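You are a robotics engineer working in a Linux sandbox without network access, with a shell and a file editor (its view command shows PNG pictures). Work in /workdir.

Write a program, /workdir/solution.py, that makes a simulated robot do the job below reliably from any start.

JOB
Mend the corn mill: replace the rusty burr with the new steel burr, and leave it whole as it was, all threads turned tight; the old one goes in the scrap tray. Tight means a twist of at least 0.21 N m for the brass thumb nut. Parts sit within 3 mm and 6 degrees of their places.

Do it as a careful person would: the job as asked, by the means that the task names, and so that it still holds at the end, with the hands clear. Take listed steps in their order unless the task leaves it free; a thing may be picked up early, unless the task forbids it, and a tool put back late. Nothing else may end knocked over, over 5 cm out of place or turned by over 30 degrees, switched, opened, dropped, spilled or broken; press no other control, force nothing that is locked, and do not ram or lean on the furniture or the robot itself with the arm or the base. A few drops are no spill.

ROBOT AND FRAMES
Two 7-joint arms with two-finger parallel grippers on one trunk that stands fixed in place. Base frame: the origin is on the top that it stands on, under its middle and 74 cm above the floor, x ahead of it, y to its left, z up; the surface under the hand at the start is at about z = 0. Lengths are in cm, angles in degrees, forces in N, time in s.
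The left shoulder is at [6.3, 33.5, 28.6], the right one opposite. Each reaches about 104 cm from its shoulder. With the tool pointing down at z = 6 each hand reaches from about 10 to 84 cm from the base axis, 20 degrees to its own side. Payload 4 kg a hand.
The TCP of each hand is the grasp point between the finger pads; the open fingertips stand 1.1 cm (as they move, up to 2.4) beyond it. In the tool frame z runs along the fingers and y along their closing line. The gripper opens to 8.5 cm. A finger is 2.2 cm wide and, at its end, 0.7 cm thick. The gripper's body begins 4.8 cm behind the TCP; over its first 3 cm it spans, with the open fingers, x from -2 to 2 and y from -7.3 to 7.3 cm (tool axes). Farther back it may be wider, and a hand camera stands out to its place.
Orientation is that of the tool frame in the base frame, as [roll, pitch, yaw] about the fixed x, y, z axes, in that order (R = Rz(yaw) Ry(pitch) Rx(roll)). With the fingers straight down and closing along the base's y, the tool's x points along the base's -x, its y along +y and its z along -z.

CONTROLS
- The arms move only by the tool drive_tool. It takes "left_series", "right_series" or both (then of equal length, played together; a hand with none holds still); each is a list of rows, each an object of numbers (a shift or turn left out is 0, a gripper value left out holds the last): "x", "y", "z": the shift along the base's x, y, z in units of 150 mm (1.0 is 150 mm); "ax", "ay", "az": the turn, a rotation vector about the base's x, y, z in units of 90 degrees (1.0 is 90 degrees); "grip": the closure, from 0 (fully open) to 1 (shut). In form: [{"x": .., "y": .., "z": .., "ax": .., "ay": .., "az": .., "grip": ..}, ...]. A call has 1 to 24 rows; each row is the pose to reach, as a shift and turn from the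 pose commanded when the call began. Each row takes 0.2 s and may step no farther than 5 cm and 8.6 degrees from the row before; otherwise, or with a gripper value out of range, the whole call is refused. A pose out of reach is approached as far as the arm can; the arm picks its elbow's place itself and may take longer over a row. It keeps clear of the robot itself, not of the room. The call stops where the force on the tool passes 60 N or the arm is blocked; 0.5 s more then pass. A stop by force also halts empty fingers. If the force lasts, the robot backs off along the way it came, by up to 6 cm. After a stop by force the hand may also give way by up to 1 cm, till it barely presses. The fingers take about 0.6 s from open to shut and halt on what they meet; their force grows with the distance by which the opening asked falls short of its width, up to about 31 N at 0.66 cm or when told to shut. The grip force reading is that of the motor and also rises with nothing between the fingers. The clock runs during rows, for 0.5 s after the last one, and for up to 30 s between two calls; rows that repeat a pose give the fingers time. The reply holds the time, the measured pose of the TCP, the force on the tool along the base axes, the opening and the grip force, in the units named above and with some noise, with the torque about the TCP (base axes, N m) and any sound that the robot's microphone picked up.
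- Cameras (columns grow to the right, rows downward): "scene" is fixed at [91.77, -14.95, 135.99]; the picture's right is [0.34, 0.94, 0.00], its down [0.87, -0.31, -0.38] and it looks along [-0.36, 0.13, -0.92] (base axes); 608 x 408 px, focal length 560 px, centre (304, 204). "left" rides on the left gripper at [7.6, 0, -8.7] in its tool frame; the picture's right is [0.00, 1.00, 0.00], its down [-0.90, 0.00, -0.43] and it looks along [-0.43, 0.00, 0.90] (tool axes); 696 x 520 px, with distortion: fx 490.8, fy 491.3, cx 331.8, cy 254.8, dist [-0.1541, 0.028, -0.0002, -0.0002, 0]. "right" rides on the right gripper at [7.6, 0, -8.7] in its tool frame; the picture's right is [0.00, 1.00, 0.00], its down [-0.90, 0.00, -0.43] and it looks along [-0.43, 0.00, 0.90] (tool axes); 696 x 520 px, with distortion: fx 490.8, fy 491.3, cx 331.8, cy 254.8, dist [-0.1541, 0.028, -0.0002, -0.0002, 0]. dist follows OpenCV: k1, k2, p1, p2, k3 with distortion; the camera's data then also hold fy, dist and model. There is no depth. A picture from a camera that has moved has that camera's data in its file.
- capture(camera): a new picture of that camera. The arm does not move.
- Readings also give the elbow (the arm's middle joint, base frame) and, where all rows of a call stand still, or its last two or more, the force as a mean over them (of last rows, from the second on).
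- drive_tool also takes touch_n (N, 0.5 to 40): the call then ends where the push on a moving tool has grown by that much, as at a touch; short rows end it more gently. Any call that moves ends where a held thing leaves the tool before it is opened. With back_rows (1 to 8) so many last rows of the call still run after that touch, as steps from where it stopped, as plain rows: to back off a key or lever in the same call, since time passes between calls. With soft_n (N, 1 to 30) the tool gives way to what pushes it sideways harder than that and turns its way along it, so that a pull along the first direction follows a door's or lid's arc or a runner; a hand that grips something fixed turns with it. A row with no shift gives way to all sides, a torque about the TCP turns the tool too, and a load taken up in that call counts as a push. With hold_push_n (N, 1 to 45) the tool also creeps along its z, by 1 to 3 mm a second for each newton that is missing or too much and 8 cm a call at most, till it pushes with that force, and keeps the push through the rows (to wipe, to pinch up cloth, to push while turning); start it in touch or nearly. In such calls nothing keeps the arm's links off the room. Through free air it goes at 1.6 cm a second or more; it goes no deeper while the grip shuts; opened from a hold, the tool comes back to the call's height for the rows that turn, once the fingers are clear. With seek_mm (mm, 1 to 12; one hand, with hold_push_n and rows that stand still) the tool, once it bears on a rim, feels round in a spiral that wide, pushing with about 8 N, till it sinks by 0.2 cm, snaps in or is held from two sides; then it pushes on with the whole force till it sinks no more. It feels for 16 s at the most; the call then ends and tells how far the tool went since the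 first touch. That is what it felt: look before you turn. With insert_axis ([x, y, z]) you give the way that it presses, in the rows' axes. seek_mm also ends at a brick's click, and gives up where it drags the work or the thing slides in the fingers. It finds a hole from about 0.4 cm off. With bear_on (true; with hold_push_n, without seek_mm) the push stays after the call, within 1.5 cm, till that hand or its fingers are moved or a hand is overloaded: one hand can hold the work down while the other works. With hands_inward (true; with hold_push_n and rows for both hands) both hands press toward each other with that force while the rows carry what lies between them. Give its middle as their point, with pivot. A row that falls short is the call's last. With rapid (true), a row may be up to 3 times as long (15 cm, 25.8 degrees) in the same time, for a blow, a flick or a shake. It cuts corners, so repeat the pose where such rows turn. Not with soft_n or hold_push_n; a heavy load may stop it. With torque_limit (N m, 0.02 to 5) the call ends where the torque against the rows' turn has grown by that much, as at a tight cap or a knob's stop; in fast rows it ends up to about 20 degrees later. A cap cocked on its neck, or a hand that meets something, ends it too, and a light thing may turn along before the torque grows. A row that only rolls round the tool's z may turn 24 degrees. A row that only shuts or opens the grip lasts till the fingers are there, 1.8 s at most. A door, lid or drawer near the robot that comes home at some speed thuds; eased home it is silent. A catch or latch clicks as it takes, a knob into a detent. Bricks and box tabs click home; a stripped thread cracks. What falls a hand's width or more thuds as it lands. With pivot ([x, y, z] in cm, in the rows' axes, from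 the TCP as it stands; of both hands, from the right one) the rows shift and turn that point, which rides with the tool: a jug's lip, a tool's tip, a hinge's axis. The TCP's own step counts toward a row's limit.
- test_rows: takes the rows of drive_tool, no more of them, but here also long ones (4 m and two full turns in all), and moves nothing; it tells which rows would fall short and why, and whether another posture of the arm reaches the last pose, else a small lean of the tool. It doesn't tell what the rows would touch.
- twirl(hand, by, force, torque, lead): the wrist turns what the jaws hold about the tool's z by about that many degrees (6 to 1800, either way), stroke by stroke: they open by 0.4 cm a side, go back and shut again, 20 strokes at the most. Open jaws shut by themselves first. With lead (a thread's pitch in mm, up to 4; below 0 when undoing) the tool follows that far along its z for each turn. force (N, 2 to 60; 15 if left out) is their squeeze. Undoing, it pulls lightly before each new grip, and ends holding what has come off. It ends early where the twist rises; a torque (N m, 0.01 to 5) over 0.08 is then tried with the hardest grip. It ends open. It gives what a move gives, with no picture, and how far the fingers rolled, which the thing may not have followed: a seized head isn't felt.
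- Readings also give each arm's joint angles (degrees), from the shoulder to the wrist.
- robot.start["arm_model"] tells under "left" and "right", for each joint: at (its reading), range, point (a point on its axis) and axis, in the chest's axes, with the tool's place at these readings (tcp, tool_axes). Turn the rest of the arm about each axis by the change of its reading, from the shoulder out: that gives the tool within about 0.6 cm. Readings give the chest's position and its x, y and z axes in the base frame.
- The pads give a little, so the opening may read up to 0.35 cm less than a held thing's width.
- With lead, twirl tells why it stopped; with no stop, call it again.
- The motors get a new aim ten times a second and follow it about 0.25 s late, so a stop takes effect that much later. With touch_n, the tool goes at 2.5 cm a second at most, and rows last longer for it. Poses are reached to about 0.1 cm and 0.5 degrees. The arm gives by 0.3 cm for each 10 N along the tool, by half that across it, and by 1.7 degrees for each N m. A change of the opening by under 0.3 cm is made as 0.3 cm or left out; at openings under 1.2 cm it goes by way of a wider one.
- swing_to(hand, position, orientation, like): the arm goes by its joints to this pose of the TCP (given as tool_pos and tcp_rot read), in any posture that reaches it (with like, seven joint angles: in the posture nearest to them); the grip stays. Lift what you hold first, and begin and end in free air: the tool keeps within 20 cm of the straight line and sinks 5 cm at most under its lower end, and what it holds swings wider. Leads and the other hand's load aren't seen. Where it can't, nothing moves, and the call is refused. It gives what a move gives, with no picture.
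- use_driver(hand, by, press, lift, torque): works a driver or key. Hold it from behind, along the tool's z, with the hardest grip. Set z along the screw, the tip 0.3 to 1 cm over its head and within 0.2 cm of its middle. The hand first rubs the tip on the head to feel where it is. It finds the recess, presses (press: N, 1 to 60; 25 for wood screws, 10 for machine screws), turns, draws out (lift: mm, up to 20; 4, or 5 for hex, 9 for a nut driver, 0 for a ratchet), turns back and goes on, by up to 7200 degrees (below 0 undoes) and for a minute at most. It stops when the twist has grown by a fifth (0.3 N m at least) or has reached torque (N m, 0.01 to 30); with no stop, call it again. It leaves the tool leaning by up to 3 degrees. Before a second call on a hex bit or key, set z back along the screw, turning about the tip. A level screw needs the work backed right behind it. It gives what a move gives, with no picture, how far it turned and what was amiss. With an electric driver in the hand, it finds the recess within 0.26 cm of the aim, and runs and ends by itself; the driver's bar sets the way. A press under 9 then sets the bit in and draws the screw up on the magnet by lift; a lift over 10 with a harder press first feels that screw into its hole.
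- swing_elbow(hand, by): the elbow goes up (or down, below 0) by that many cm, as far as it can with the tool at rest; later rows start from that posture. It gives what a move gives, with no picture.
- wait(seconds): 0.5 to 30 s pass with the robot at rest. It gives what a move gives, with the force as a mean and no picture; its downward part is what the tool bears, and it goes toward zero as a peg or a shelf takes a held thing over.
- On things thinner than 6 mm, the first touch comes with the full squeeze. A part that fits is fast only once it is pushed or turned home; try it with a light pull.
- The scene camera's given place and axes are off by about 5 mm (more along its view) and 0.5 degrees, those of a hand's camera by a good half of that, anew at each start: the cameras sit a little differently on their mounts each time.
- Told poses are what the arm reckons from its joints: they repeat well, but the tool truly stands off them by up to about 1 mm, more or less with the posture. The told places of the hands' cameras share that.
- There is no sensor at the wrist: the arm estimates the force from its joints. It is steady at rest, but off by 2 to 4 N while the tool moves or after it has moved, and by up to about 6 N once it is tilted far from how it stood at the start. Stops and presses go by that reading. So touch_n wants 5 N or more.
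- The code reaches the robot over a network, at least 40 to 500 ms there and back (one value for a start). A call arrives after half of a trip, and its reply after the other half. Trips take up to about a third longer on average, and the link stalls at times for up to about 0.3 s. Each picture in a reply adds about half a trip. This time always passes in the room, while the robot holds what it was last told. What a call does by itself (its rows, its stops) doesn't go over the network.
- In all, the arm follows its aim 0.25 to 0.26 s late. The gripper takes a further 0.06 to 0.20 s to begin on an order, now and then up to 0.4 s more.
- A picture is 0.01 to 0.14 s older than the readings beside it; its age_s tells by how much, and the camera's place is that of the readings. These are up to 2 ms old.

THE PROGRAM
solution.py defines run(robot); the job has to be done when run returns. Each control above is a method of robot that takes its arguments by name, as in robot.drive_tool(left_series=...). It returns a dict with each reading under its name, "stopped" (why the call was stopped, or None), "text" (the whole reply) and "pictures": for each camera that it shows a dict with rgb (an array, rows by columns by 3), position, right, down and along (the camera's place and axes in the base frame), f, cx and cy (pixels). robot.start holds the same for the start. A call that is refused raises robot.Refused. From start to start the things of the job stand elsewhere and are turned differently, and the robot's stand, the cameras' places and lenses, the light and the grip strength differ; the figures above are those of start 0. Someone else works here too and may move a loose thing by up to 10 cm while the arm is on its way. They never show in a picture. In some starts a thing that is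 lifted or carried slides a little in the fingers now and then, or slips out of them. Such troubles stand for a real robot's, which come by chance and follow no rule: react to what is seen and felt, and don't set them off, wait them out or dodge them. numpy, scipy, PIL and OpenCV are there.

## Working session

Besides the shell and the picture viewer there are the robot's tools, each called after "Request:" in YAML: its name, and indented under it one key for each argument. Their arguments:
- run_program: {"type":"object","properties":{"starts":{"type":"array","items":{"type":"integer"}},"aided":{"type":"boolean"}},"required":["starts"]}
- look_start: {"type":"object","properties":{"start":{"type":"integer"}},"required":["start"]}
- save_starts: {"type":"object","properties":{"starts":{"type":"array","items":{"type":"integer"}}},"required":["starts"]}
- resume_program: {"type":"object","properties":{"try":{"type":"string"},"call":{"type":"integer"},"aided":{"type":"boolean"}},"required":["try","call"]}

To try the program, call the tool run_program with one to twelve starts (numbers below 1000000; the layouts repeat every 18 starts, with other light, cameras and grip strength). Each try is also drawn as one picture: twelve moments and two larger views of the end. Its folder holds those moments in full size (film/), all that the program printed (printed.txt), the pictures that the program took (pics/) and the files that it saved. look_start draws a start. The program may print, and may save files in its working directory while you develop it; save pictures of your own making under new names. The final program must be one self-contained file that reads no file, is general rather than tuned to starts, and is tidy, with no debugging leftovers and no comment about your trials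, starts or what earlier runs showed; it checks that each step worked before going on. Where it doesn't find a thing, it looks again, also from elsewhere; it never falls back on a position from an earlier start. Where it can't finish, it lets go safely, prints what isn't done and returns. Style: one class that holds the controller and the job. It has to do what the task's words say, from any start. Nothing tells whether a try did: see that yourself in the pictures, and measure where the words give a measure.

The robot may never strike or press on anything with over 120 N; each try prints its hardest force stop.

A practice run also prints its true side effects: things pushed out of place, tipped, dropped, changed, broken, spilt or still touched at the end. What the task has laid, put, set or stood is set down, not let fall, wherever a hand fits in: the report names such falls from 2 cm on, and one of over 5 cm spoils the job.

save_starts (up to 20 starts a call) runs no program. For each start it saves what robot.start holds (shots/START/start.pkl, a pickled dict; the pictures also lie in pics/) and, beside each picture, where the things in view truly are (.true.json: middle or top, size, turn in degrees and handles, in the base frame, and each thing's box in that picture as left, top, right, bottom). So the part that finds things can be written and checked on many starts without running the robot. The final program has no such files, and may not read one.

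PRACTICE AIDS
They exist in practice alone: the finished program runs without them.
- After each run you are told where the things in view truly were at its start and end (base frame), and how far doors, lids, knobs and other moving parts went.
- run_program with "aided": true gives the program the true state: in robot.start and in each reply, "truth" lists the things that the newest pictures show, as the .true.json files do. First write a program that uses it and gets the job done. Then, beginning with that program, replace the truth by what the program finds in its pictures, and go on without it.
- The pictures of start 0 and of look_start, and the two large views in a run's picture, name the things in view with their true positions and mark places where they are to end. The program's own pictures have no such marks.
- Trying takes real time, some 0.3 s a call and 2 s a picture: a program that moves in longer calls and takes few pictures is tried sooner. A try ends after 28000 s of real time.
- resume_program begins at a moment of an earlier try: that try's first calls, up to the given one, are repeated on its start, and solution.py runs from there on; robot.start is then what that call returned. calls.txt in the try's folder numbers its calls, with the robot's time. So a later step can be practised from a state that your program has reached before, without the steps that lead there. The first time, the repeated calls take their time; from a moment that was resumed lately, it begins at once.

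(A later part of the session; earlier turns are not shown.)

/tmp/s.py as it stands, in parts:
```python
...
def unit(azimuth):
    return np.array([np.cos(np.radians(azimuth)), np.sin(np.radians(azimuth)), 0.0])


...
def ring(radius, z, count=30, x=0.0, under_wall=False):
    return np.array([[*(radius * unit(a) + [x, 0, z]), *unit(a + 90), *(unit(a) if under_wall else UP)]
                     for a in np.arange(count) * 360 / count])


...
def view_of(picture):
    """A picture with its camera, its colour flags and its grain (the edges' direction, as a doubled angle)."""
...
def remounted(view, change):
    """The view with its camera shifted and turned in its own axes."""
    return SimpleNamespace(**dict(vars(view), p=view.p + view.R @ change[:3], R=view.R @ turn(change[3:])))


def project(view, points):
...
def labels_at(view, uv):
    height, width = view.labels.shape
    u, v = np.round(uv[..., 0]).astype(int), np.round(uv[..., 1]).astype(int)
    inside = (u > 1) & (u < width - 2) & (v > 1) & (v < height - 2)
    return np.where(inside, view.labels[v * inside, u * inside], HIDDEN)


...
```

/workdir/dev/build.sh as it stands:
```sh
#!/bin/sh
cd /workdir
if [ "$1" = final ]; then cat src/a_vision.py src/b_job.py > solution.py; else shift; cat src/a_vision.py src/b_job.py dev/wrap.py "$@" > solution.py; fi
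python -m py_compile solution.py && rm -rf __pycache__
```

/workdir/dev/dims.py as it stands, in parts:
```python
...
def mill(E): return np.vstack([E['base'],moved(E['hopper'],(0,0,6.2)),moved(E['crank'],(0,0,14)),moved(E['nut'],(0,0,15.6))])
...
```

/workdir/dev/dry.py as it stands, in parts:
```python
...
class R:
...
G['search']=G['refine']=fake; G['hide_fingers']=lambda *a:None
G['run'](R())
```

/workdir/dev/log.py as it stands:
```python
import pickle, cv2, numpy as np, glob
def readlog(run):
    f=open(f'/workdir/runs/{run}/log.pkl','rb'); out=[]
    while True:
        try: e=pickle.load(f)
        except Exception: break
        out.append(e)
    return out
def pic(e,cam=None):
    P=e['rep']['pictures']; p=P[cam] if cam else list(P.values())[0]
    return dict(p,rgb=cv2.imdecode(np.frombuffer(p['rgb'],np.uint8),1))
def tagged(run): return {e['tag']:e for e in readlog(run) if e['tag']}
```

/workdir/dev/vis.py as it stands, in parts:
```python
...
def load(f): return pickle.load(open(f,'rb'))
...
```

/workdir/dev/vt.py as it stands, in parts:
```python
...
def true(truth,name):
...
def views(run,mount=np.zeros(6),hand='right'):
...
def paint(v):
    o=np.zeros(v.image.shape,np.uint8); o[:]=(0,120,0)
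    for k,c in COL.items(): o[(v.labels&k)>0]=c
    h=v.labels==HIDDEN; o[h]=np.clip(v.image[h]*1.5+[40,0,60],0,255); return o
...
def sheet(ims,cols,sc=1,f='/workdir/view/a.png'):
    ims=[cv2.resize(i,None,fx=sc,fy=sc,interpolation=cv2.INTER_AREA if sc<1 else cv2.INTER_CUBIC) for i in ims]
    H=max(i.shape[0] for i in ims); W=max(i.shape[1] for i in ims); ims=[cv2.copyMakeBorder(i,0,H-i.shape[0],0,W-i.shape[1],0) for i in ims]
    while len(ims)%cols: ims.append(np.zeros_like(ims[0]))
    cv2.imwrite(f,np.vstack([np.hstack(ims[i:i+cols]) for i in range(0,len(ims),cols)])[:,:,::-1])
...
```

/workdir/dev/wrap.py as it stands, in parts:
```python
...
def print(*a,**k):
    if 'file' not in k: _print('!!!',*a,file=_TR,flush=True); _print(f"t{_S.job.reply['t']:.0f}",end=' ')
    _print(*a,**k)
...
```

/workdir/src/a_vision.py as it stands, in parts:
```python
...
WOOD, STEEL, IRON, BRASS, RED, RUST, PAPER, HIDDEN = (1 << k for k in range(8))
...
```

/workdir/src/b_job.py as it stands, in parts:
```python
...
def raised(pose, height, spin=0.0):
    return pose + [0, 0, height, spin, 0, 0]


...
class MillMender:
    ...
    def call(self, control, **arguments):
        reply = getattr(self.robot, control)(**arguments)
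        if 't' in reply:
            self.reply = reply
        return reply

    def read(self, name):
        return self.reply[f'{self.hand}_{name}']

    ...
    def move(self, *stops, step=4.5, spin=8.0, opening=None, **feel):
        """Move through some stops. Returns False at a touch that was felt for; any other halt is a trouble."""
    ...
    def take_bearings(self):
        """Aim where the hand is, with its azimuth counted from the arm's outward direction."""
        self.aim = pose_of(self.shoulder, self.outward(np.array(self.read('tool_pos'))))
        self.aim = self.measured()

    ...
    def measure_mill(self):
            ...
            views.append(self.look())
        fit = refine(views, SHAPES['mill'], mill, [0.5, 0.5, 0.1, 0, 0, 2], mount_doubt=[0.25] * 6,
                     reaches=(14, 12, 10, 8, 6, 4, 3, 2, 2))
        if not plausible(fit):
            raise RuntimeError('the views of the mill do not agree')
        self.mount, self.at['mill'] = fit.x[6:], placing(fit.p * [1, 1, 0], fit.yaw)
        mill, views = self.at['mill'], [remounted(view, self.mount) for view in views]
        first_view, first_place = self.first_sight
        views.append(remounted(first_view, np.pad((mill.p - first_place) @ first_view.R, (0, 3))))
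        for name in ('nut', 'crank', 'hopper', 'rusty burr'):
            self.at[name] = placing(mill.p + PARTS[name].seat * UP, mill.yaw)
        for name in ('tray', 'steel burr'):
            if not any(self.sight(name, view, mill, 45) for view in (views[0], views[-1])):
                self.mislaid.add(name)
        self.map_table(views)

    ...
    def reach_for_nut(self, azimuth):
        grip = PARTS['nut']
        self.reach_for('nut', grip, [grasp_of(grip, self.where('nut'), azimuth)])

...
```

```bash
cd /workdir && for s in $(seq 0 17); do echo -n "$s: "; python dev/dry.py $s 2>&1 | tail -4 | tr '\n' ' '; grep -h SPOT /tmp/dry$s/trace.txt | sed 's/ *SPOT//' | tr '\n' ';'; grep -h "jaws:.*burr" /tmp/dry$s/trace.txt | sed 's/.*\[\(.*\)\] F.*/\1/' | awk '{printf " (%d,%d,%d az%d)",$1,$2,$3,$5}'; echo; done
```

```text
0: t324 The mill is mended. t324 cpu 5  hopper 23 -6 0 45; crank 57 -2 0 105; nut 41 -18 0 45; (42,-2,9 az-45) (61,19,3 az10) (43,14,3 az122) (42,-3,9 az95)
1: t331 The mill is mended. t331 cpu 5  hopper 54 -10 0 0; crank 42 -10 0 150; nut 60 -32 0 0; (42,-26,9 az-50) (69,-22,3 az-50) (50,-37,3 az116) (42,-27,9 az70)
2: t340 The mill is mended. t340 cpu 5  hopper 42 -13 0 45; crank 36 -3 0 105; nut 54 -9 0 45; steel burr 36 -25 0 45; (49,4,9 az-45) (67,19,3 az30) (40,13,2 az-27) (36,-24,2 az5) (36,-25,3 az105) (49,4,9 az135)
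3: t325 The mill is mended. t325 cpu 5  hopper 35 -20 0 45; crank 45 14 0 -15; nut 55 -8 0 45; (42,-3,9 az135) (67,15,3 az70) (55,2,3 az98) (42,-3,9 az115)
4: t307 The mill is mended. t307 cpu 5  hopper 34 -16 0 0; crank 46 -4 0 -30; nut 68 -20 0 0; (53,-27,9 az90) (77,-30,3 az60) (62,-12,3 az87) (53,-27,9 az90)
5: t312 The mill is mended. t312 cpu 5  hopper 20 -4 0 0; crank 50 -14 0 -30; nut 62 -28 0 0; (43,-27,9 az90) (72,-19,3 az80) (53,-36,3 az108) (43,-27,9 az90)
6: t313 The mill is mended. t313 cpu 5  hopper 64 -8 0 0; crank 50 -10 0 -150; nut 44 -38 0 0; (52,-26,9 az-50) (83,-18,3 az-20) (66,-34,3 az-71) (52,-26,9 az-70)
7: t312 The mill is mended. t312 cpu 5  hopper 32 -10 0 0; crank 46 -10 0 -30; nut 54 -38 0 0; (43,-27,9 az90) (74,-30,3 az70) (58,-28,3 az76) (43,-27,9 az90)
8: t316 The mill is mended. t316 cpu 5  hopper 36 -38 0 0; crank 64 -40 0 60; nut 64 -16 0 0; (53,-26,9 az-90) (78,-21,3 az-40) (53,-12,3 az-46) (53,-26,9 az-90)
9: t322 The mill is mended. t322 cpu 5  hopper 30 -12 0 0; crank 64 -20 0 150; nut 56 -36 0 0; (42,-26,9 az-50) (72,-31,3 az-50) (57,-27,3 az-97) (42,-26,9 az-70)
10: t344 The mill is mended. t344 cpu 5  hopper -2 -18 0 90; crank 30 -26 0 210; nut 26 -2 0 90; steel burr 18 -4 0 90; (16,-17,9 az0) (14,9,3 az-170) (26,-12,2 az38) (18,-4,2 az40) (18,-3,3 az-140) (17,-16,9 az-140)
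11: t302 The mill is mended. t302 cpu 5  hopper 56 -10 0 0; crank 62 -34 0 -60; nut 42 -10 0 0; (43,-27,9 az90) (70,-22,3 az90) (48,-36,3 az122) (43,-27,9 az90)
12: t312 The mill is mended. t312 cpu 5  hopper 32 -10 0 0; crank 46 -10 0 -30; nut 56 -36 0 0; (43,-27,9 az90) (71,-32,3 az70) (57,-24,3 az66) (43,-27,9 az90)
13: t307 The mill is mended. t307 cpu 5  hopper 0 -16 0 90; crank 28 -10 0 90; nut 28 -26 0 90; (17,-16,9 az-120) (16,15,3 az-180) (21,-2,3 az176) (17,-16,9 az-140)
14: t330 The mill is mended. t330 cpu 5  hopper 50 -10 0 0; crank 38 -12 0 120; nut 62 -28 0 0; (42,-26,9 az-50) (67,-16,3 az-50) (53,-34,3 az124) (43,-27,9 az110)
15: t316 The mill is mended. t316 cpu 5  hopper 40 -12 0 0; crank 64 -38 0 60; nut 66 -18 0 0; (52,-26,9 az-70) (77,-21,3 az-40) (58,-10,3 az-36) (52,-26,9 az-70)
16: t314 The mill is mended. t314 cpu 5  hopper 22 -26 0 90; crank 4 -16 0 150; nut 28 -16 0 90; (17,-6,9 az-140) (13,18,3 az160) (24,6,3 az-134) (17,-6,9 az-120)
17: t312 The mill is mended. t312 cpu 5  hopper 36 -16 0 0; crank 56 -10 0 -30; nut 66 -36 0 0; (53,-27,9 az90) (82,-17,3 az40) (67,-26,3 az95) (53,-27,9 az110)
```

```bash
cd /workdir/dev && cat > q2.py <<'E'
from vt import *
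ims=[]
for s in (8,15,10,0,6,17):
    st=pickle.load(open(f'/workdir/shots/{s}/start.pkl','rb')); v=view_of(st['pictures']['scene']); im=v.image.astype(np.uint8); p=paint(v)
    for line in open(f'/tmp/dry{s}/trace.txt'):
        if 'SPOT' in line:
            w=line.split(); c=np.array([float(w[-4]),float(w[-3]),0]); r=6.2 if 'hopper' in line else 1.5
            for I in(im,p): cv2.polylines(I,[np.round(project(v,c+ring(r,0)[:,:3])).astype(np.int32)],True,(255,0,255),1)
    ims+=[im,p]
sheet(ims,4,0.7)
E
python q2.py
```

```text
(no output)
```

View /workdir/view/a.png

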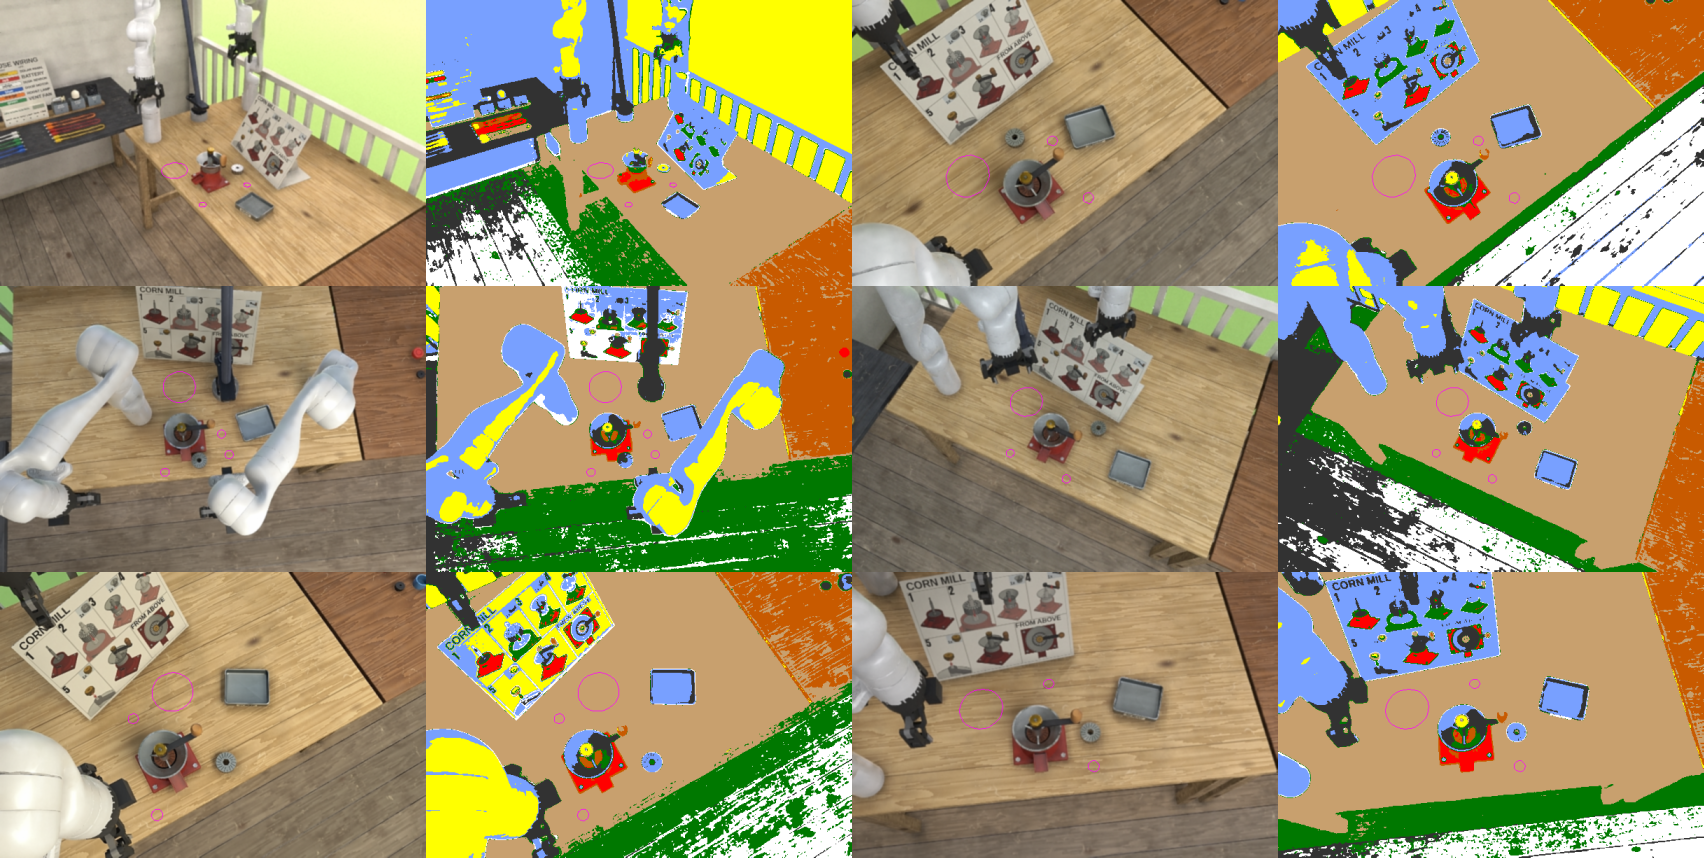

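```bash
cd /workdir/dev && cat > q3.py <<'E'
from vt import *
ims=[]
for s in (0,1,2,3,5,6,8,11,14,10,13,16):
    o,get=views(f'009_start{s}',hand='left' if s in(10,13,16) else 'right'); v=get('survey'); M=true(v.truth,'mill')
    logs=np.log(v.image+4); a=logs[...,0]-logs[...,1]; b=logs[...,1]-logs[...,2]; L=v.image.max(2); out=f'{s:2d}'
    for lo,hi in((-12.5,-10.5),(-16,-15),(-20,-17),(-28,-21)):
        P=np.array([M.p+x*unit(M.yaw)+y*unit(M.yaw+90) for x in np.r_[np.arange(-12,-4,.3),np.arange(18,28,.3)] for y in np.arange(lo,hi,.3)]); uv=project(v,P); lab=labels_at(v,uv); ok=lab!=HIDDEN
        u,w=np.round(uv[ok]).astype(int).T
        if ok.sum(): out+=f' | wood {(lab[ok]&WOOD).mean():.2f} a{np.median(a[w,u]):.2f} b{np.percentile(b[w,u],5):.2f}..{np.percentile(b[w,u],95):.2f} L{np.median(L[w,u]):.0f}'
    print(out); ims+=[v.image.astype(np.uint8),paint(v)]
sheet(ims,6,0.4)
E
python q3.py
```

```text
 0 | wood 1.00 a0.14 b0.21..0.32 L168 | wood 0.24 a0.08 b0.08..0.24 L107 | wood 0.00 a0.07 b0.04..0.10 L103 | wood 0.00 a0.07 b0.05..0.10 L111
 1 | wood 1.00 a0.16 b0.27..0.36 L172 | wood 0.29 a0.11 b0.14..0.30 L110 | wood 0.00 a0.09 b0.10..0.17 L105 | wood 0.00 a0.09 b0.12..0.17 L115
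 2 | wood 1.00 a0.11 b0.24..0.32 L184 | wood 0.21 a0.06 b0.10..0.20 L112 | wood 0.00 a0.05 b0.08..0.13 L113 | wood 0.00 a0.05 b0.10..0.13 L124
 3 | wood 1.00 a0.20 b0.30..0.40 L225 | wood 0.25 a0.15 b0.18..0.34 L147 | wood 0.00 a0.14 b0.15..0.20 L145 | wood 0.00 a0.14 b0.17..0.20 L159
 5 | wood 1.00 a0.17 b0.27..0.35 L209 | wood 0.00 a0.11 b0.14..0.16 L130 | wood 0.00 a0.10 b0.09..0.16 L130 | wood 0.00 a0.10 b0.12..0.18 L140
 6 | wood 1.00 a0.20 b0.33..0.43 L215 | wood 0.47 a0.15 b0.22..0.39 L139 | wood 0.00 a0.14 b0.19..0.24 L133 | wood 0.00 a0.13 b0.21..0.24 L145
 8 | wood 1.00 a0.16 b0.24..0.33 L217 | wood 0.25 a0.11 b0.11..0.25 L137 | wood 0.00 a0.10 b0.07..0.13 L132 | wood 0.00 a0.09 b0.09..0.13 L144
11 | wood 1.00 a0.15 b0.25..0.32 L240 | wood 0.00 a0.10 b0.13..0.17 L148 | wood 0.00 a0.09 b0.09..0.15 L148 | wood 0.00 a0.09 b0.11..0.15 L162
14 | wood 1.00 a0.19 b0.31..0.40 L181 | wood 0.01 a0.13 b0.17..0.23 L112 | wood 0.00 a0.12 b0.15..0.21 L112 | wood 0.00 a0.12 b0.15..0.21 L125
10 | wood 1.00 a0.10 b0.22..0.32 L200 | wood 0.50 a0.07 b0.11..0.28 L134 | wood 0.00 a0.04 b0.08..0.12 L119 | wood 0.00 a0.04 b0.09..0.13 L124
13 | wood 1.00 a0.14 b0.26..0.34 L207 | wood 0.00 a0.07 b0.09..0.15 L124 | wood 0.00 a0.07 b0.10..0.16 L124 | wood 0.00 a0.08 b0.13..0.16 L134
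16 | wood 1.00 a0.15 b0.27..0.36 L215 | wood 0.39 a0.11 b0.16..0.32 L137 | wood 0.00 a0.09 b0.14..0.18 L125 | wood 0.00 a0.09 b0.15..0.18 L133
```

```bash
cd /workdir && python - <<'E'
s=open('src/b_job.py').read()
def rep(a,b):
    global s
    assert s.count(a)==1,(s.count(a),a); s=s.replace(a,b)
rep("""        views.append(remounted(first_view, np.pad((mill.p - first_place) @ first_view.R, (0, 3))))
""","""        first_view = remounted(first_view, np.pad((mill.p - first_place) @ first_view.R, (0, 3)))
""")
rep("for view in (views[0], views[-1])):","for view in (views[0], first_view)):")
open('src/b_job.py','w').write(s)
s=open('dev/dry.py').read()
s=s.replace("G['run'](R())","""G['labels_at']=lambda v,uv:(((uv-M.p)@unit(M.yaw+90)>-15)&(np.linalg.norm(uv-M.p,axis=-1)<36))*1; G['project']=lambda v,p:p
G['run'](R())""")
open('dev/dry.py','w').write(s)
E
cat > dev/x_torque.py <<'E'

def _after(J):
    """experiment: how far does the nut go on at higher twists, and when does it strip"""
    try:
        J.reach_for_nut(J.stroke @ [0.3, 0.7])
        def state(tag):
            J.call('capture', camera=J.hand); t=[t for t in _S.truth if 'nut' in t['name']][0]; c=[t for t in _S.truth if 'crank' in t['name']]
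            print(tag, t['yaw'], t['centre'][2], c and c[0]['yaw'], (J.reply['stopped'] or '')[:60], J.reply['text'][J.reply['text'].find('chest axes'):].split('\n')[1:][-3:])
        state('before')
        for tq in (0.45, 0.6, 0.8, 1.1):
            J.call('twirl', hand=J.hand, by=180, force=20, torque=tq, lead=1.25); J.take_bearings(); state(tq)
        J.move(raised(J.aim, 7))
    except Exception as e: print('experiment failed', repr(e))
E
sh dev/build.sh dev dev/x_torque.py; for s in 8 10 13 16 2; do echo -n "$s: "; python dev/dry.py $s 2>&1 | tail -4 | tr '\n' ' '; grep -h SPOT /tmp/dry$s/trace.txt | sed 's/ *SPOT//' | tr '\n' ';'; echo; done
```

```text
8: t325 The mill is mended. t330 experiment failed TypeError("'NoneType' object is not iterable") t330 cpu 5  hopper 38 -14 0 0; crank 62 -14 0 -60; nut 68 -34 0 0;
10: t328 The mill is mended. t333 experiment failed TypeError("'NoneType' object is not iterable") t333 cpu 5  hopper -2 -18 0 90; crank 28 -4 0 90; nut 28 -26 0 90; steel burr 20 -32 0 90;
13: t307 The mill is mended. t312 experiment failed TypeError("'NoneType' object is not iterable") t312 cpu 5  hopper -2 -18 0 90; crank 28 -10 0 90; nut 28 -26 0 90;
16: t314 The mill is mended. t320 experiment failed TypeError("'NoneType' object is not iterable") t320 cpu 5  hopper 22 -26 0 90; crank 4 -16 0 150; nut 28 -16 0 90;
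2: t335 The mill is mended. t340 experiment failed TypeError("'NoneType' object is not iterable") t340 cpu 6  hopper 32 -5 0 45; crank 46 -11 0 225; nut 34 7 0 45; steel burr 48 19 0 45;
```

Request:
run_program:
  starts: [10,13,16,0,1,2,3,4,6,7,9,12]
  aided: true

```text
start 10: the program ran to its end; ended at 360 s after 206 calls; force stops 0; side effects: none; picture: runs/010_start10/film.png
truly, at the start (base frame, cm): steel burr middle [26.2, -12.5, 1.1], turned -32.0 degrees; mill hopper middle [17.0, -17.0, 10.0], turned 90.0 degrees; mill crank middle [17.0, -12.1, 16.7], turned 90.0 degrees; brass thumb nut middle [17.0, -17.0, 16.5], turned 90.0 degrees; rusty burr middle [17.0, -17.0, 7.3], turned 90.0 degrees; scrap top [14.6, 9.8, 0.4], turned -79.0 degrees
truly, at the end (base frame, cm): steel burr middle [20.1, -32.0, 1.1], turned -120.0 degrees; mill hopper middle [-2.0, -18.0, 3.8], turned 60.0 degrees; mill crank middle [28.0, 0.9, 2.7], turned 90.0 degrees; brass thumb nut middle [28.0, -25.7, 0.9], turned -63.0 degrees; scrap tray middle [14.6, 9.8, 1.3], turned -79.0 degrees
t160 Trouble: the crank has slipped out of the fingers
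t257 Trouble: the arm fell short
t259 Trouble: the arm fell short
t261 Trouble: the arm fell short
t263 Trouble: the arm fell short
t265 Trouble: the arm fell short
t267 Trouble: the arm fell short
t268 Trouble: the arm fell short
t270 Trouble: the arm fell short
t272 Trouble: the arm fell short
t274 Trouble: the arm fell short
t276 Trouble: the arm fell short
t278 Trouble: the arm fell short
t279 Trouble: the arm fell short
t281 Trouble: the arm fell short
t283 Trouble: the arm fell short
t285 Trouble: the arm fell short
t285 Not done: fit the steel burr, fit the hopper, fit the crank, screw the nut on, tighten the nut, check the work.
t292 before -62.0 0.9 90.0  []
t302 0.45 117.0 0.9 90.0  ['fingers rolled: 180.0', 'strokes: 2']
t321 0.6 -63.0 0.9 90.0  ['fingers rolled: 180.0', 'strokes: 2']
t340 0.8 117.0 0.9 90.0  ['fingers rolled: 180.0', 'strokes: 2']
t359 1.1 -63.0 0.9 90.0  ['fingers rolled: 180.0', 'strokes: 2']
t360 cpu 15

start 13: the program ran to its end; ended at 631 s after 276 calls; force stops 0; side effects: none; picture: runs/010_start13/film.png
truly, at the start (base frame, cm): steel burr middle [21.0, -2.7, 1.1], turned 166.0 degrees; mill hopper middle [17.0, -17.0, 10.0], turned 90.0 degrees; mill crank middle [17.0, -12.1, 16.7], turned 90.0 degrees; brass thumb nut middle [17.0, -17.0, 16.5], turned 90.0 degrees; rusty burr middle [17.0, -17.0, 7.3], turned 90.0 degrees; scrap top [16.3, 15.7, 0.4], turned 77.0 degrees
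truly, at the end (base frame, cm): steel burr middle [17.0, -17.0, 7.3], turned -30.0 degrees; mill hopper middle [17.1, -17.0, 10.0], turned 90.0 degrees; mill crank middle [17.2, -12.1, 16.7], turned 87.0 degrees; brass thumb nut middle [17.0, -17.0, 16.5], turned -74.0 degrees; rusty burr middle [16.3, 15.7, 1.5], turned 40.0 degrees; scrap top [16.3, 15.7, 0.4], turned 77.0 degrees; leaflet middle [-17.0, -30.6, 13.3], turned 104.0 degrees; scrap tray middle [16.3, 15.7, 1.3], turned 77.0 degrees
t513 The mill is mended.
t522 before -71.0 16.5 87.0  []
t543 0.45 -71.0 16.5 87.0 the twist at the wrist rose to the torque asked for ['fingers rolled: 12.0', 'strokes: 3', 'stopped: the twist at the wrist rose to the torque asked for']
t555 0.6 -72.0 16.5 87.0  ['fingers rolled: 180.0', 'strokes: 2']
t592 0.8 -73.0 16.5 87.0  ['fingers rolled: 180.0', 'strokes: 3']
t629 1.1 -74.0 16.5 87.0  ['fingers rolled: 180.0', 'strokes: 3']
t630 cpu 23

start 16: the program ran to its end; ended at 592 s after 301 calls; force stops 0; side effects: none; picture: runs/010_start16/film.png
truly, at the start (base frame, cm): steel burr middle [24.5, 6.1, 1.1], turned 136.0 degrees; mill hopper middle [17.0, -7.0, 10.0], turned 90.0 degrees; mill crank middle [17.0, -2.1, 16.7], turned 90.0 degrees; brass thumb nut middle [17.0, -7.0, 16.5], turned 90.0 degrees; rusty burr middle [17.0, -7.0, 7.3], turned 90.0 degrees; scrap top [13.1, 18.6, 0.4], turned 91.0 degrees
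truly, at the end (base frame, cm): steel burr middle [17.0, -7.0, 7.3], turned 150.0 degrees; mill hopper middle [17.0, -7.1, 10.0], turned 90.0 degrees; mill crank middle [17.1, -2.1, 16.7], turned 89.0 degrees; brass thumb nut middle [17.0, -7.0, 16.5], turned -79.0 degrees; rusty burr middle [12.9, 18.6, 1.5], turned 150.0 degrees; scrap top [13.1, 18.6, 0.4], turned 91.0 degrees; scrap tray middle [13.1, 18.6, 1.3], turned 91.0 degrees; leaflet middle [-23.3, -1.3, 13.3], turned 96.0 degrees
t163 Trouble: the crank has slipped out of the fingers
t171 Trouble: the crank is not where it was
t494 The mill is mended.
t503 before -76.0 16.5 89.0  []
t523 0.45 -76.0 16.5 89.0 the twist at the wrist rose to the torque asked for ['fingers rolled: 12.0', 'strokes: 3', 'stopped: the twist at the wrist rose to the torque asked for']
t535 0.6 -76.0 16.5 89.0 the twist at the wrist rose to the torque asked for ['fingers rolled: 1.0', 'strokes: 2', 'stopped: the twist at the wrist rose to the torque asked for']
t546 0.8 -77.0 16.5 89.0  ['fingers rolled: 180.0', 'strokes: 2']
t591 1.1 -79.0 16.5 89.0  ['fingers rolled: 180.0', 'strokes: 5']
t592 cpu 27

start 0: the program ran to its end; ended at 597 s after 285 calls; force stops 0; side effects: none; picture: runs/010_start0/film.png
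truly, at the start (base frame, cm): steel burr middle [43.7, 14.8, 1.1], turned 132.0 degrees; mill hopper middle [42.4, -2.8, 10.0], turned 45.0 degrees; mill crank middle [45.9, 0.6, 16.7], turned 45.0 degrees; brass thumb nut middle [42.4, -2.8, 16.5], turned 45.0 degrees; rusty burr middle [42.4, -2.8, 7.3], turned 45.0 degrees; scrap top [62.2, 19.3, 0.4], turned 50.0 degrees; leaflet middle [21.2, 18.6, 13.3], turned 36.0 degrees
truly, at the end (base frame, cm): steel burr middle [42.4, -2.8, 7.3], turned 105.0 degrees; mill hopper middle [42.5, -2.8, 10.0], turned 45.0 degrees; mill crank middle [46.0, 0.5, 16.7], turned 43.0 degrees; brass thumb nut middle [42.4, -2.8, 16.5], turned -102.0 degrees; rusty burr middle [62.0, 19.3, 1.5], turned 100.0 degrees; scrap top [62.2, 19.3, 0.4], turned 50.0 degrees; leaflet middle [21.2, 18.6, 13.3], turned 36.0 degrees; scrap tray middle [62.2, 19.3, 1.3], turned 50.0 degrees
t238 Trouble: the steel burr has moved
t513 The mill is mended.
t523 before -100.0 16.5 43.0  []
t536 0.45 -100.0 16.5 43.0 the twist at the wrist rose to the torque asked for ['fingers rolled: 1.0', 'strokes: 2', 'stopped: the twist at the wrist rose to the torque asked for']
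t548 0.6 -101.0 16.5 43.0  ['fingers rolled: 180.0', 'strokes: 2']
t568 0.8 -102.0 16.5 43.0  ['fingers rolled: 180.0', 'strokes: 2']
t595 1.1 -102.0 16.5 43.0  ['fingers rolled: 180.0', 'strokes: 3']
t597 cpu 24

start 1: the program ran to its end; ended at 528 s after 304 calls; force stops 0; side effects: none; picture: runs/010_start1/film.png
truly, at the start (base frame, cm): steel burr middle [50.7, -37.2, 1.1], turned 46.0 degrees; mill hopper middle [43.0, -27.0, 10.0], turned 0.0 degrees; mill crank middle [47.9, -27.0, 16.7], turned 0.0 degrees; brass thumb nut middle [43.0, -27.0, 16.5], turned 0.0 degrees; rusty burr middle [43.0, -27.0, 7.3], turned 0.0 degrees; scrap top [69.5, -23.3, 0.4], turned -31.0 degrees; leaflet middle [46.1, 15.1, 13.3], turned 12.0 degrees
truly, at the end (base frame, cm): steel burr middle [43.0, -27.0, 7.3], turned 120.0 degrees; mill hopper middle [43.0, -27.0, 10.0], turned 0.0 degrees; mill crank middle [47.9, -27.3, 16.7], turned -4.0 degrees; brass thumb nut middle [43.0, -27.0, 16.5], turned 87.0 degrees; rusty burr middle [69.4, -23.2, 1.5], turned 0.0 degrees; scrap top [69.5, -23.3, 0.4], turned -31.0 degrees; scrap tray middle [69.5, -23.3, 1.3], turned -31.0 degrees; leaflet middle [46.1, 15.1, 13.3], turned 12.0 degrees
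t183 Trouble: the rusty burr has slipped out of the fingers
t216 Trouble: the steel burr has moved
t445 The mill is mended.
t453 before 92.0 16.5 -3.0  []
t463 0.45 91.0 16.5 -3.0  ['fingers rolled: 180.0', 'strokes: 2']
t484 0.6 89.0 16.5 -3.0  ['fingers rolled: 180.0', 'strokes: 2']
t506 0.8 88.0 16.5 -3.0  ['fingers rolled: 180.0', 'strokes: 2']
t526 1.1 87.0 16.5 -4.0  ['fingers rolled: 180.0', 'strokes: 2']
t528 cpu 25

start 2: the program ran to its end; ended at 553 s after 298 calls; force stops 0; side effects: none; picture: runs/010_start2/film.png
truly, at the start (base frame, cm): steel burr middle [40.7, 13.4, 1.1], turned -77.0 degrees; mill hopper middle [49.5, 4.3, 10.0], turned 45.0 degrees; mill crank middle [53.0, 7.7, 16.7], turned 45.0 degrees; brass thumb nut middle [49.5, 4.3, 16.5], turned 45.0 degrees; rusty burr middle [49.5, 4.3, 7.3], turned 45.0 degrees; scrap top [68.2, 19.9, 0.4], turned 69.0 degrees; leaflet middle [21.5, 17.8, 13.3], turned 41.0 degrees
truly, at the end (base frame, cm): steel burr middle [49.5, 4.3, 7.3], turned -75.0 degrees; mill hopper middle [49.5, 4.2, 10.0], turned 45.0 degrees; mill crank middle [53.0, 7.6, 16.7], turned 43.0 degrees; brass thumb nut middle [49.5, 4.3, 16.5], turned -107.0 degrees; rusty burr middle [68.1, 19.8, 1.5], turned 80.0 degrees; scrap top [68.2, 19.9, 0.4], turned 69.0 degrees; scrap tray middle [68.2, 19.9, 1.3], turned 69.0 degrees; leaflet middle [21.5, 17.8, 13.3], turned 41.0 degrees
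t466 The mill is mended.
t475 before -104.0 16.5 43.0  []
t487 0.45 -104.0 16.5 43.0 the twist at the wrist rose to the torque asked for ['fingers rolled: 11.0', 'strokes: 2', 'stopped: the twist at the wrist rose to the torque asked for']
t498 0.6 -105.0 16.5 43.0  ['fingers rolled: 180.0', 'strokes: 2']
t530 0.8 -106.0 16.5 43.0  ['fingers rolled: 180.0', 'strokes: 4']
t551 1.1 -107.0 16.5 43.0  ['fingers rolled: 180.0', 'strokes: 2']
t553 cpu 25

start 3: the program ran to its end; ended at 579 s after 276 calls; force stops 0; side effects: none; picture: runs/010_start3/film.png
truly, at the start (base frame, cm): steel burr middle [55.3, 2.9, 1.1], turned -92.0 degrees; mill hopper middle [42.4, -2.8, 10.0], turned 45.0 degrees; mill crank middle [45.9, 0.6, 16.7], turned 45.0 degrees; brass thumb nut middle [42.4, -2.8, 16.5], turned 45.0 degrees; rusty burr middle [42.4, -2.8, 7.3], turned 45.0 degrees; scrap top [67.4, 15.9, 0.4], turned 83.0 degrees; leaflet middle [25.2, 15.7, 13.3], turned 50.0 degrees; scrap tray middle [67.4, 15.9, 1.3], turned 83.0 degrees
truly, at the end (base frame, cm): steel burr middle [42.5, -2.8, 7.3], turned -75.0 degrees; mill hopper middle [42.5, -2.8, 10.0], turned 45.0 degrees; mill crank middle [46.0, 0.5, 16.7], turned 43.0 degrees; brass thumb nut middle [42.4, -2.8, 16.5], turned 141.0 degrees; rusty burr middle [67.5, 15.8, 1.5], turned -29.0 degrees; scrap top [67.4, 15.9, 0.4], turned 83.0 degrees; leaflet middle [25.2, 15.7, 13.3], turned 50.0 degrees; scrap tray middle [67.4, 15.9, 1.3], turned 83.0 degrees
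t489 The mill is mended.
t499 before 144.0 16.5 43.0  []
t511 0.45 144.0 16.5 43.0 the twist at the wrist rose to the torque asked for ['fingers rolled: 1.0', 'strokes: 2', 'stopped: the twist at the wrist rose to the torque asked for']
t523 0.6 143.0 16.5 43.0  ['fingers rolled: 180.0', 'strokes: 2']
t545 0.8 143.0 16.5 43.0  ['fingers rolled: 180.0', 'strokes: 3']
t578 1.1 141.0 16.5 43.0  ['fingers rolled: 180.0', 'strokes: 5']
t579 cpu 24

start 4: the program ran to its end; ended at 512 s after 276 calls; force stops 0; side effects: none; picture: runs/010_start4/film.png
truly, at the start (base frame, cm): steel burr middle [62.4, -12.4, 1.1], turned -3.0 degrees; mill hopper middle [53.0, -27.0, 10.0], turned 0.0 degrees; mill crank middle [57.9, -27.0, 16.7], turned 0.0 degrees; brass thumb nut middle [53.0, -27.0, 16.5], turned 0.0 degrees; rusty burr middle [53.0, -27.0, 7.3], turned 0.0 degrees; scrap top [77.7, -30.2, 0.4], turned 0.0 degrees; leaflet middle [54.1, 15.4, 13.3], turned 12.0 degrees
truly, at the end (base frame, cm): steel burr middle [53.0, -27.0, 7.3], turned 0.0 degrees; mill hopper middle [53.0, -27.0, 10.0], turned 0.0 degrees; mill crank middle [57.9, -27.1, 16.7], turned -2.0 degrees; brass thumb nut middle [53.0, -27.0, 16.5], turned 167.0 degrees; rusty burr middle [77.6, -30.2, 1.5], turned -30.0 degrees; scrap top [77.7, -30.2, 0.4], turned 0.0 degrees; scrap tray middle [77.7, -30.2, 1.3], turned 0.0 degrees
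t426 The mill is mended.
t434 before 170.0 16.5 -2.0  []
t446 0.45 170.0 16.5 -2.0 the twist at the wrist rose to the torque asked for ['fingers rolled: 1.0', 'strokes: 2', 'stopped: the twist at the wrist rose to the torque asked for']
t466 0.6 168.0 16.5 -2.0  ['fingers rolled: 180.0', 'strokes: 3']
t486 0.8 167.0 16.5 -2.0  ['fingers rolled: 180.0', 'strokes: 2']
t511 1.1 167.0 16.5 -2.0  ['fingers rolled: 180.0', 'strokes: 3']
t512 cpu 23

start 6: the program ran to its end; ended at 582 s after 274 calls; force stops 0; side effects: none; picture: runs/010_start6/film.png
truly, at the start (base frame, cm): steel burr middle [67.1, -35.2, 1.1], turned -121.0 degrees; mill hopper middle [53.0, -27.0, 10.0], turned 0.0 degrees; mill crank middle [57.9, -27.0, 16.7], turned 0.0 degrees; brass thumb nut middle [53.0, -27.0, 16.5], turned 0.0 degrees; rusty burr middle [53.0, -27.0, 7.3], turned 0.0 degrees; scrap top [83.4, -18.6, 0.4], turned -30.0 degrees; leaflet middle [55.3, 10.6, 13.3], turned 19.0 degrees
truly, at the end (base frame, cm): steel burr middle [53.0, -27.0, 7.3], turned -120.0 degrees; mill hopper middle [53.0, -27.1, 10.0], turned 0.0 degrees; mill crank middle [57.9, -27.1, 16.7], turned -2.0 degrees; brass thumb nut middle [53.0, -27.0, 16.5], turned 167.0 degrees; rusty burr middle [83.4, -18.6, 1.5], turned -30.0 degrees; scrap top [83.4, -18.6, 0.4], turned -30.0 degrees; scrap tray middle [83.4, -18.6, 1.3], turned -30.0 degrees; leaflet middle [55.3, 10.6, 13.3], turned 19.0 degrees
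t484 The mill is mended.
t494 before 170.0 16.5 -2.0  []
t518 0.45 169.0 16.5 -2.0 the twist at the wrist rose to the torque asked for ['fingers rolled: 57.0', 'strokes: 4', 'stopped: the twist at the wrist rose to the torque asked for']
t539 0.6 168.0 16.5 -2.0  ['fingers rolled: 180.0', 'strokes: 3']
t560 0.8 167.0 16.5 -2.0  ['fingers rolled: 180.0', 'strokes: 3']
t580 1.1 167.0 16.5 -2.0  ['fingers rolled: 180.0', 'strokes: 3']
t582 cpu 23

start 7: the program ran to its end; ended at 597 s after 296 calls; force stops 0; side effects: none; picture: runs/010_start7/film.png
truly, at the start (base frame, cm): steel burr middle [58.7, -28.4, 1.1], turned -14.0 degrees; mill hopper middle [43.0, -27.0, 10.0], turned 0.0 degrees; mill crank middle [47.9, -27.0, 16.7], turned 0.0 degrees; brass thumb nut middle [43.0, -27.0, 16.5], turned 0.0 degrees; rusty burr middle [43.0, -27.0, 7.3], turned 0.0 degrees; scrap top [74.9, -29.9, 0.4], turned -37.0 degrees; leaflet middle [53.1, 7.0, 13.3], turned -14.0 degrees
truly, at the end (base frame, cm): steel burr middle [42.9, -27.0, 7.3], turned 0.0 degrees; mill hopper middle [43.1, -27.0, 10.0], turned 1.0 degrees; mill crank middle [47.9, -27.3, 16.7], turned -3.0 degrees; brass thumb nut middle [43.0, -27.0, 16.5], turned 132.0 degrees; rusty burr middle [74.7, -29.9, 1.5], turned -20.0 degrees; scrap top [74.9, -29.9, 0.4], turned -37.0 degrees; leaflet middle [53.1, 7.0, 13.3], turned -14.0 degrees; scrap tray middle [74.9, -29.9, 1.3], turned -37.0 degrees
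t301 Trouble: the hopper does not go down the spindle
t502 The mill is mended.
t510 before 135.0 16.5 -3.0  []
t523 0.45 135.0 16.5 -3.0 the twist at the wrist rose to the torque asked for ['fingers rolled: 11.0', 'strokes: 2', 'stopped: the twist at the wrist rose to the torque asked for']
t533 0.6 134.0 16.5 -3.0  ['fingers rolled: 180.0', 'strokes: 2']
t570 0.8 133.0 16.5 -3.0  ['fingers rolled: 180.0', 'strokes: 4']
t596 1.1 132.0 16.5 -3.0  ['fingers rolled: 180.0', 'strokes: 3']
t597 cpu 24

start 9: the program ran to its end; ended at 602 s after 288 calls; force stops 0; side effects: none; picture: runs/010_start9/film.png
truly, at the start (base frame, cm): steel burr middle [57.8, -27.8, 1.1], turned 33.0 degrees; mill hopper middle [43.0, -27.0, 10.0], turned 0.0 degrees; mill crank middle [47.9, -27.0, 16.7], turned 0.0 degrees; brass thumb nut middle [43.0, -27.0, 16.5], turned 0.0 degrees; rusty burr middle [43.0, -27.0, 7.3], turned 0.0 degrees; scrap top [73.1, -32.3, 0.4], turned 3.0 degrees; leaflet middle [45.5, 4.6, 13.3], turned -20.0 degrees
truly, at the end (base frame, cm): steel burr middle [43.0, -27.0, 7.3], turned 60.0 degrees; mill hopper middle [43.0, -27.0, 10.0], turned 0.0 degrees; mill crank middle [47.9, -27.2, 16.7], turned -2.0 degrees; brass thumb nut middle [43.0, -27.0, 16.5], turned -166.0 degrees; rusty burr middle [73.1, -32.2, 1.5], turned -20.0 degrees; scrap top [73.1, -32.3, 0.4], turned 3.0 degrees; leaflet middle [45.5, 4.6, 13.3], turned -20.0 degrees; scrap tray middle [73.1, -32.3, 1.3], turned 3.0 degrees
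t305 Trouble: the crank has slipped out of the fingers
t512 The mill is mended.
t523 before -163.0 16.5 -2.0  []
t546 0.45 -163.0 16.5 -2.0 the twist at the wrist rose to the torque asked for ['fingers rolled: 57.0', 'strokes: 4', 'stopped: the twist at the wrist rose to the torque asked for']
t558 0.6 -164.0 16.5 -2.0  ['fingers rolled: 180.0', 'strokes: 2']
t579 0.8 -165.0 16.5 -2.0  ['fingers rolled: 180.0', 'strokes: 2']
t600 1.1 -166.0 16.5 -2.0  ['fingers rolled: 180.0', 'strokes: 2']
t602 cpu 24

start 12: the program ran to its end; ended at 612 s after 331 calls; force stops 0; side effects: none; picture: runs/010_start12/film.png
truly, at the start (base frame, cm): steel burr middle [57.8, -24.2, 1.1], turned 36.0 degrees; mill hopper middle [43.0, -27.0, 10.0], turned 0.0 degrees; mill crank middle [47.9, -27.0, 16.7], turned 0.0 degrees; brass thumb nut middle [43.0, -27.0, 16.5], turned 0.0 degrees; rusty burr middle [43.0, -27.0, 7.3], turned 0.0 degrees; scrap top [72.1, -31.9, 0.4], turned -21.0 degrees; leaflet middle [44.3, 8.6, 13.3], turned -19.0 degrees
truly, at the end (base frame, cm): steel burr middle [43.0, -27.0, 7.3], turned 60.0 degrees; mill hopper middle [43.0, -27.0, 10.0], turned 0.0 degrees; mill crank middle [47.9, -27.2, 16.7], turned -3.0 degrees; brass thumb nut middle [43.0, -27.0, 16.5], turned 62.0 degrees; rusty burr middle [72.2, -31.8, 1.5], turned -20.0 degrees; scrap top [72.1, -31.9, 0.4], turned -21.0 degrees; scrap tray middle [72.1, -31.9, 1.3], turned -21.0 degrees; leaflet middle [44.3, 8.6, 13.3], turned -19.0 degrees
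t196 Trouble: the rusty burr does not sit right in the fingers
t207 Trouble: the rusty burr does not sit right in the fingers
t218 Trouble: the rusty burr does not sit right in the fingers
t230 Trouble: the rusty burr does not sit right in the fingers
t241 Trouble: the rusty burr does not sit right in the fingers
t512 The mill is mended.
t521 before 65.0 16.5 -3.0  []
t531 0.45 64.0 16.5 -3.0  ['fingers rolled: 180.0', 'strokes: 2']
t559 0.6 63.0 16.5 -3.0 the twist at the wrist rose to the torque asked for ['fingers rolled: 77.0', 'strokes: 4', 'stopped: the twist at the wrist rose to the torque asked for']
t585 0.8 62.0 16.5 -3.0  ['fingers rolled: 180.0', 'strokes: 3']
t611 1.1 62.0 16.5 -3.0  ['fingers rolled: 180.0', 'strokes: 3']
t612 cpu 29
```

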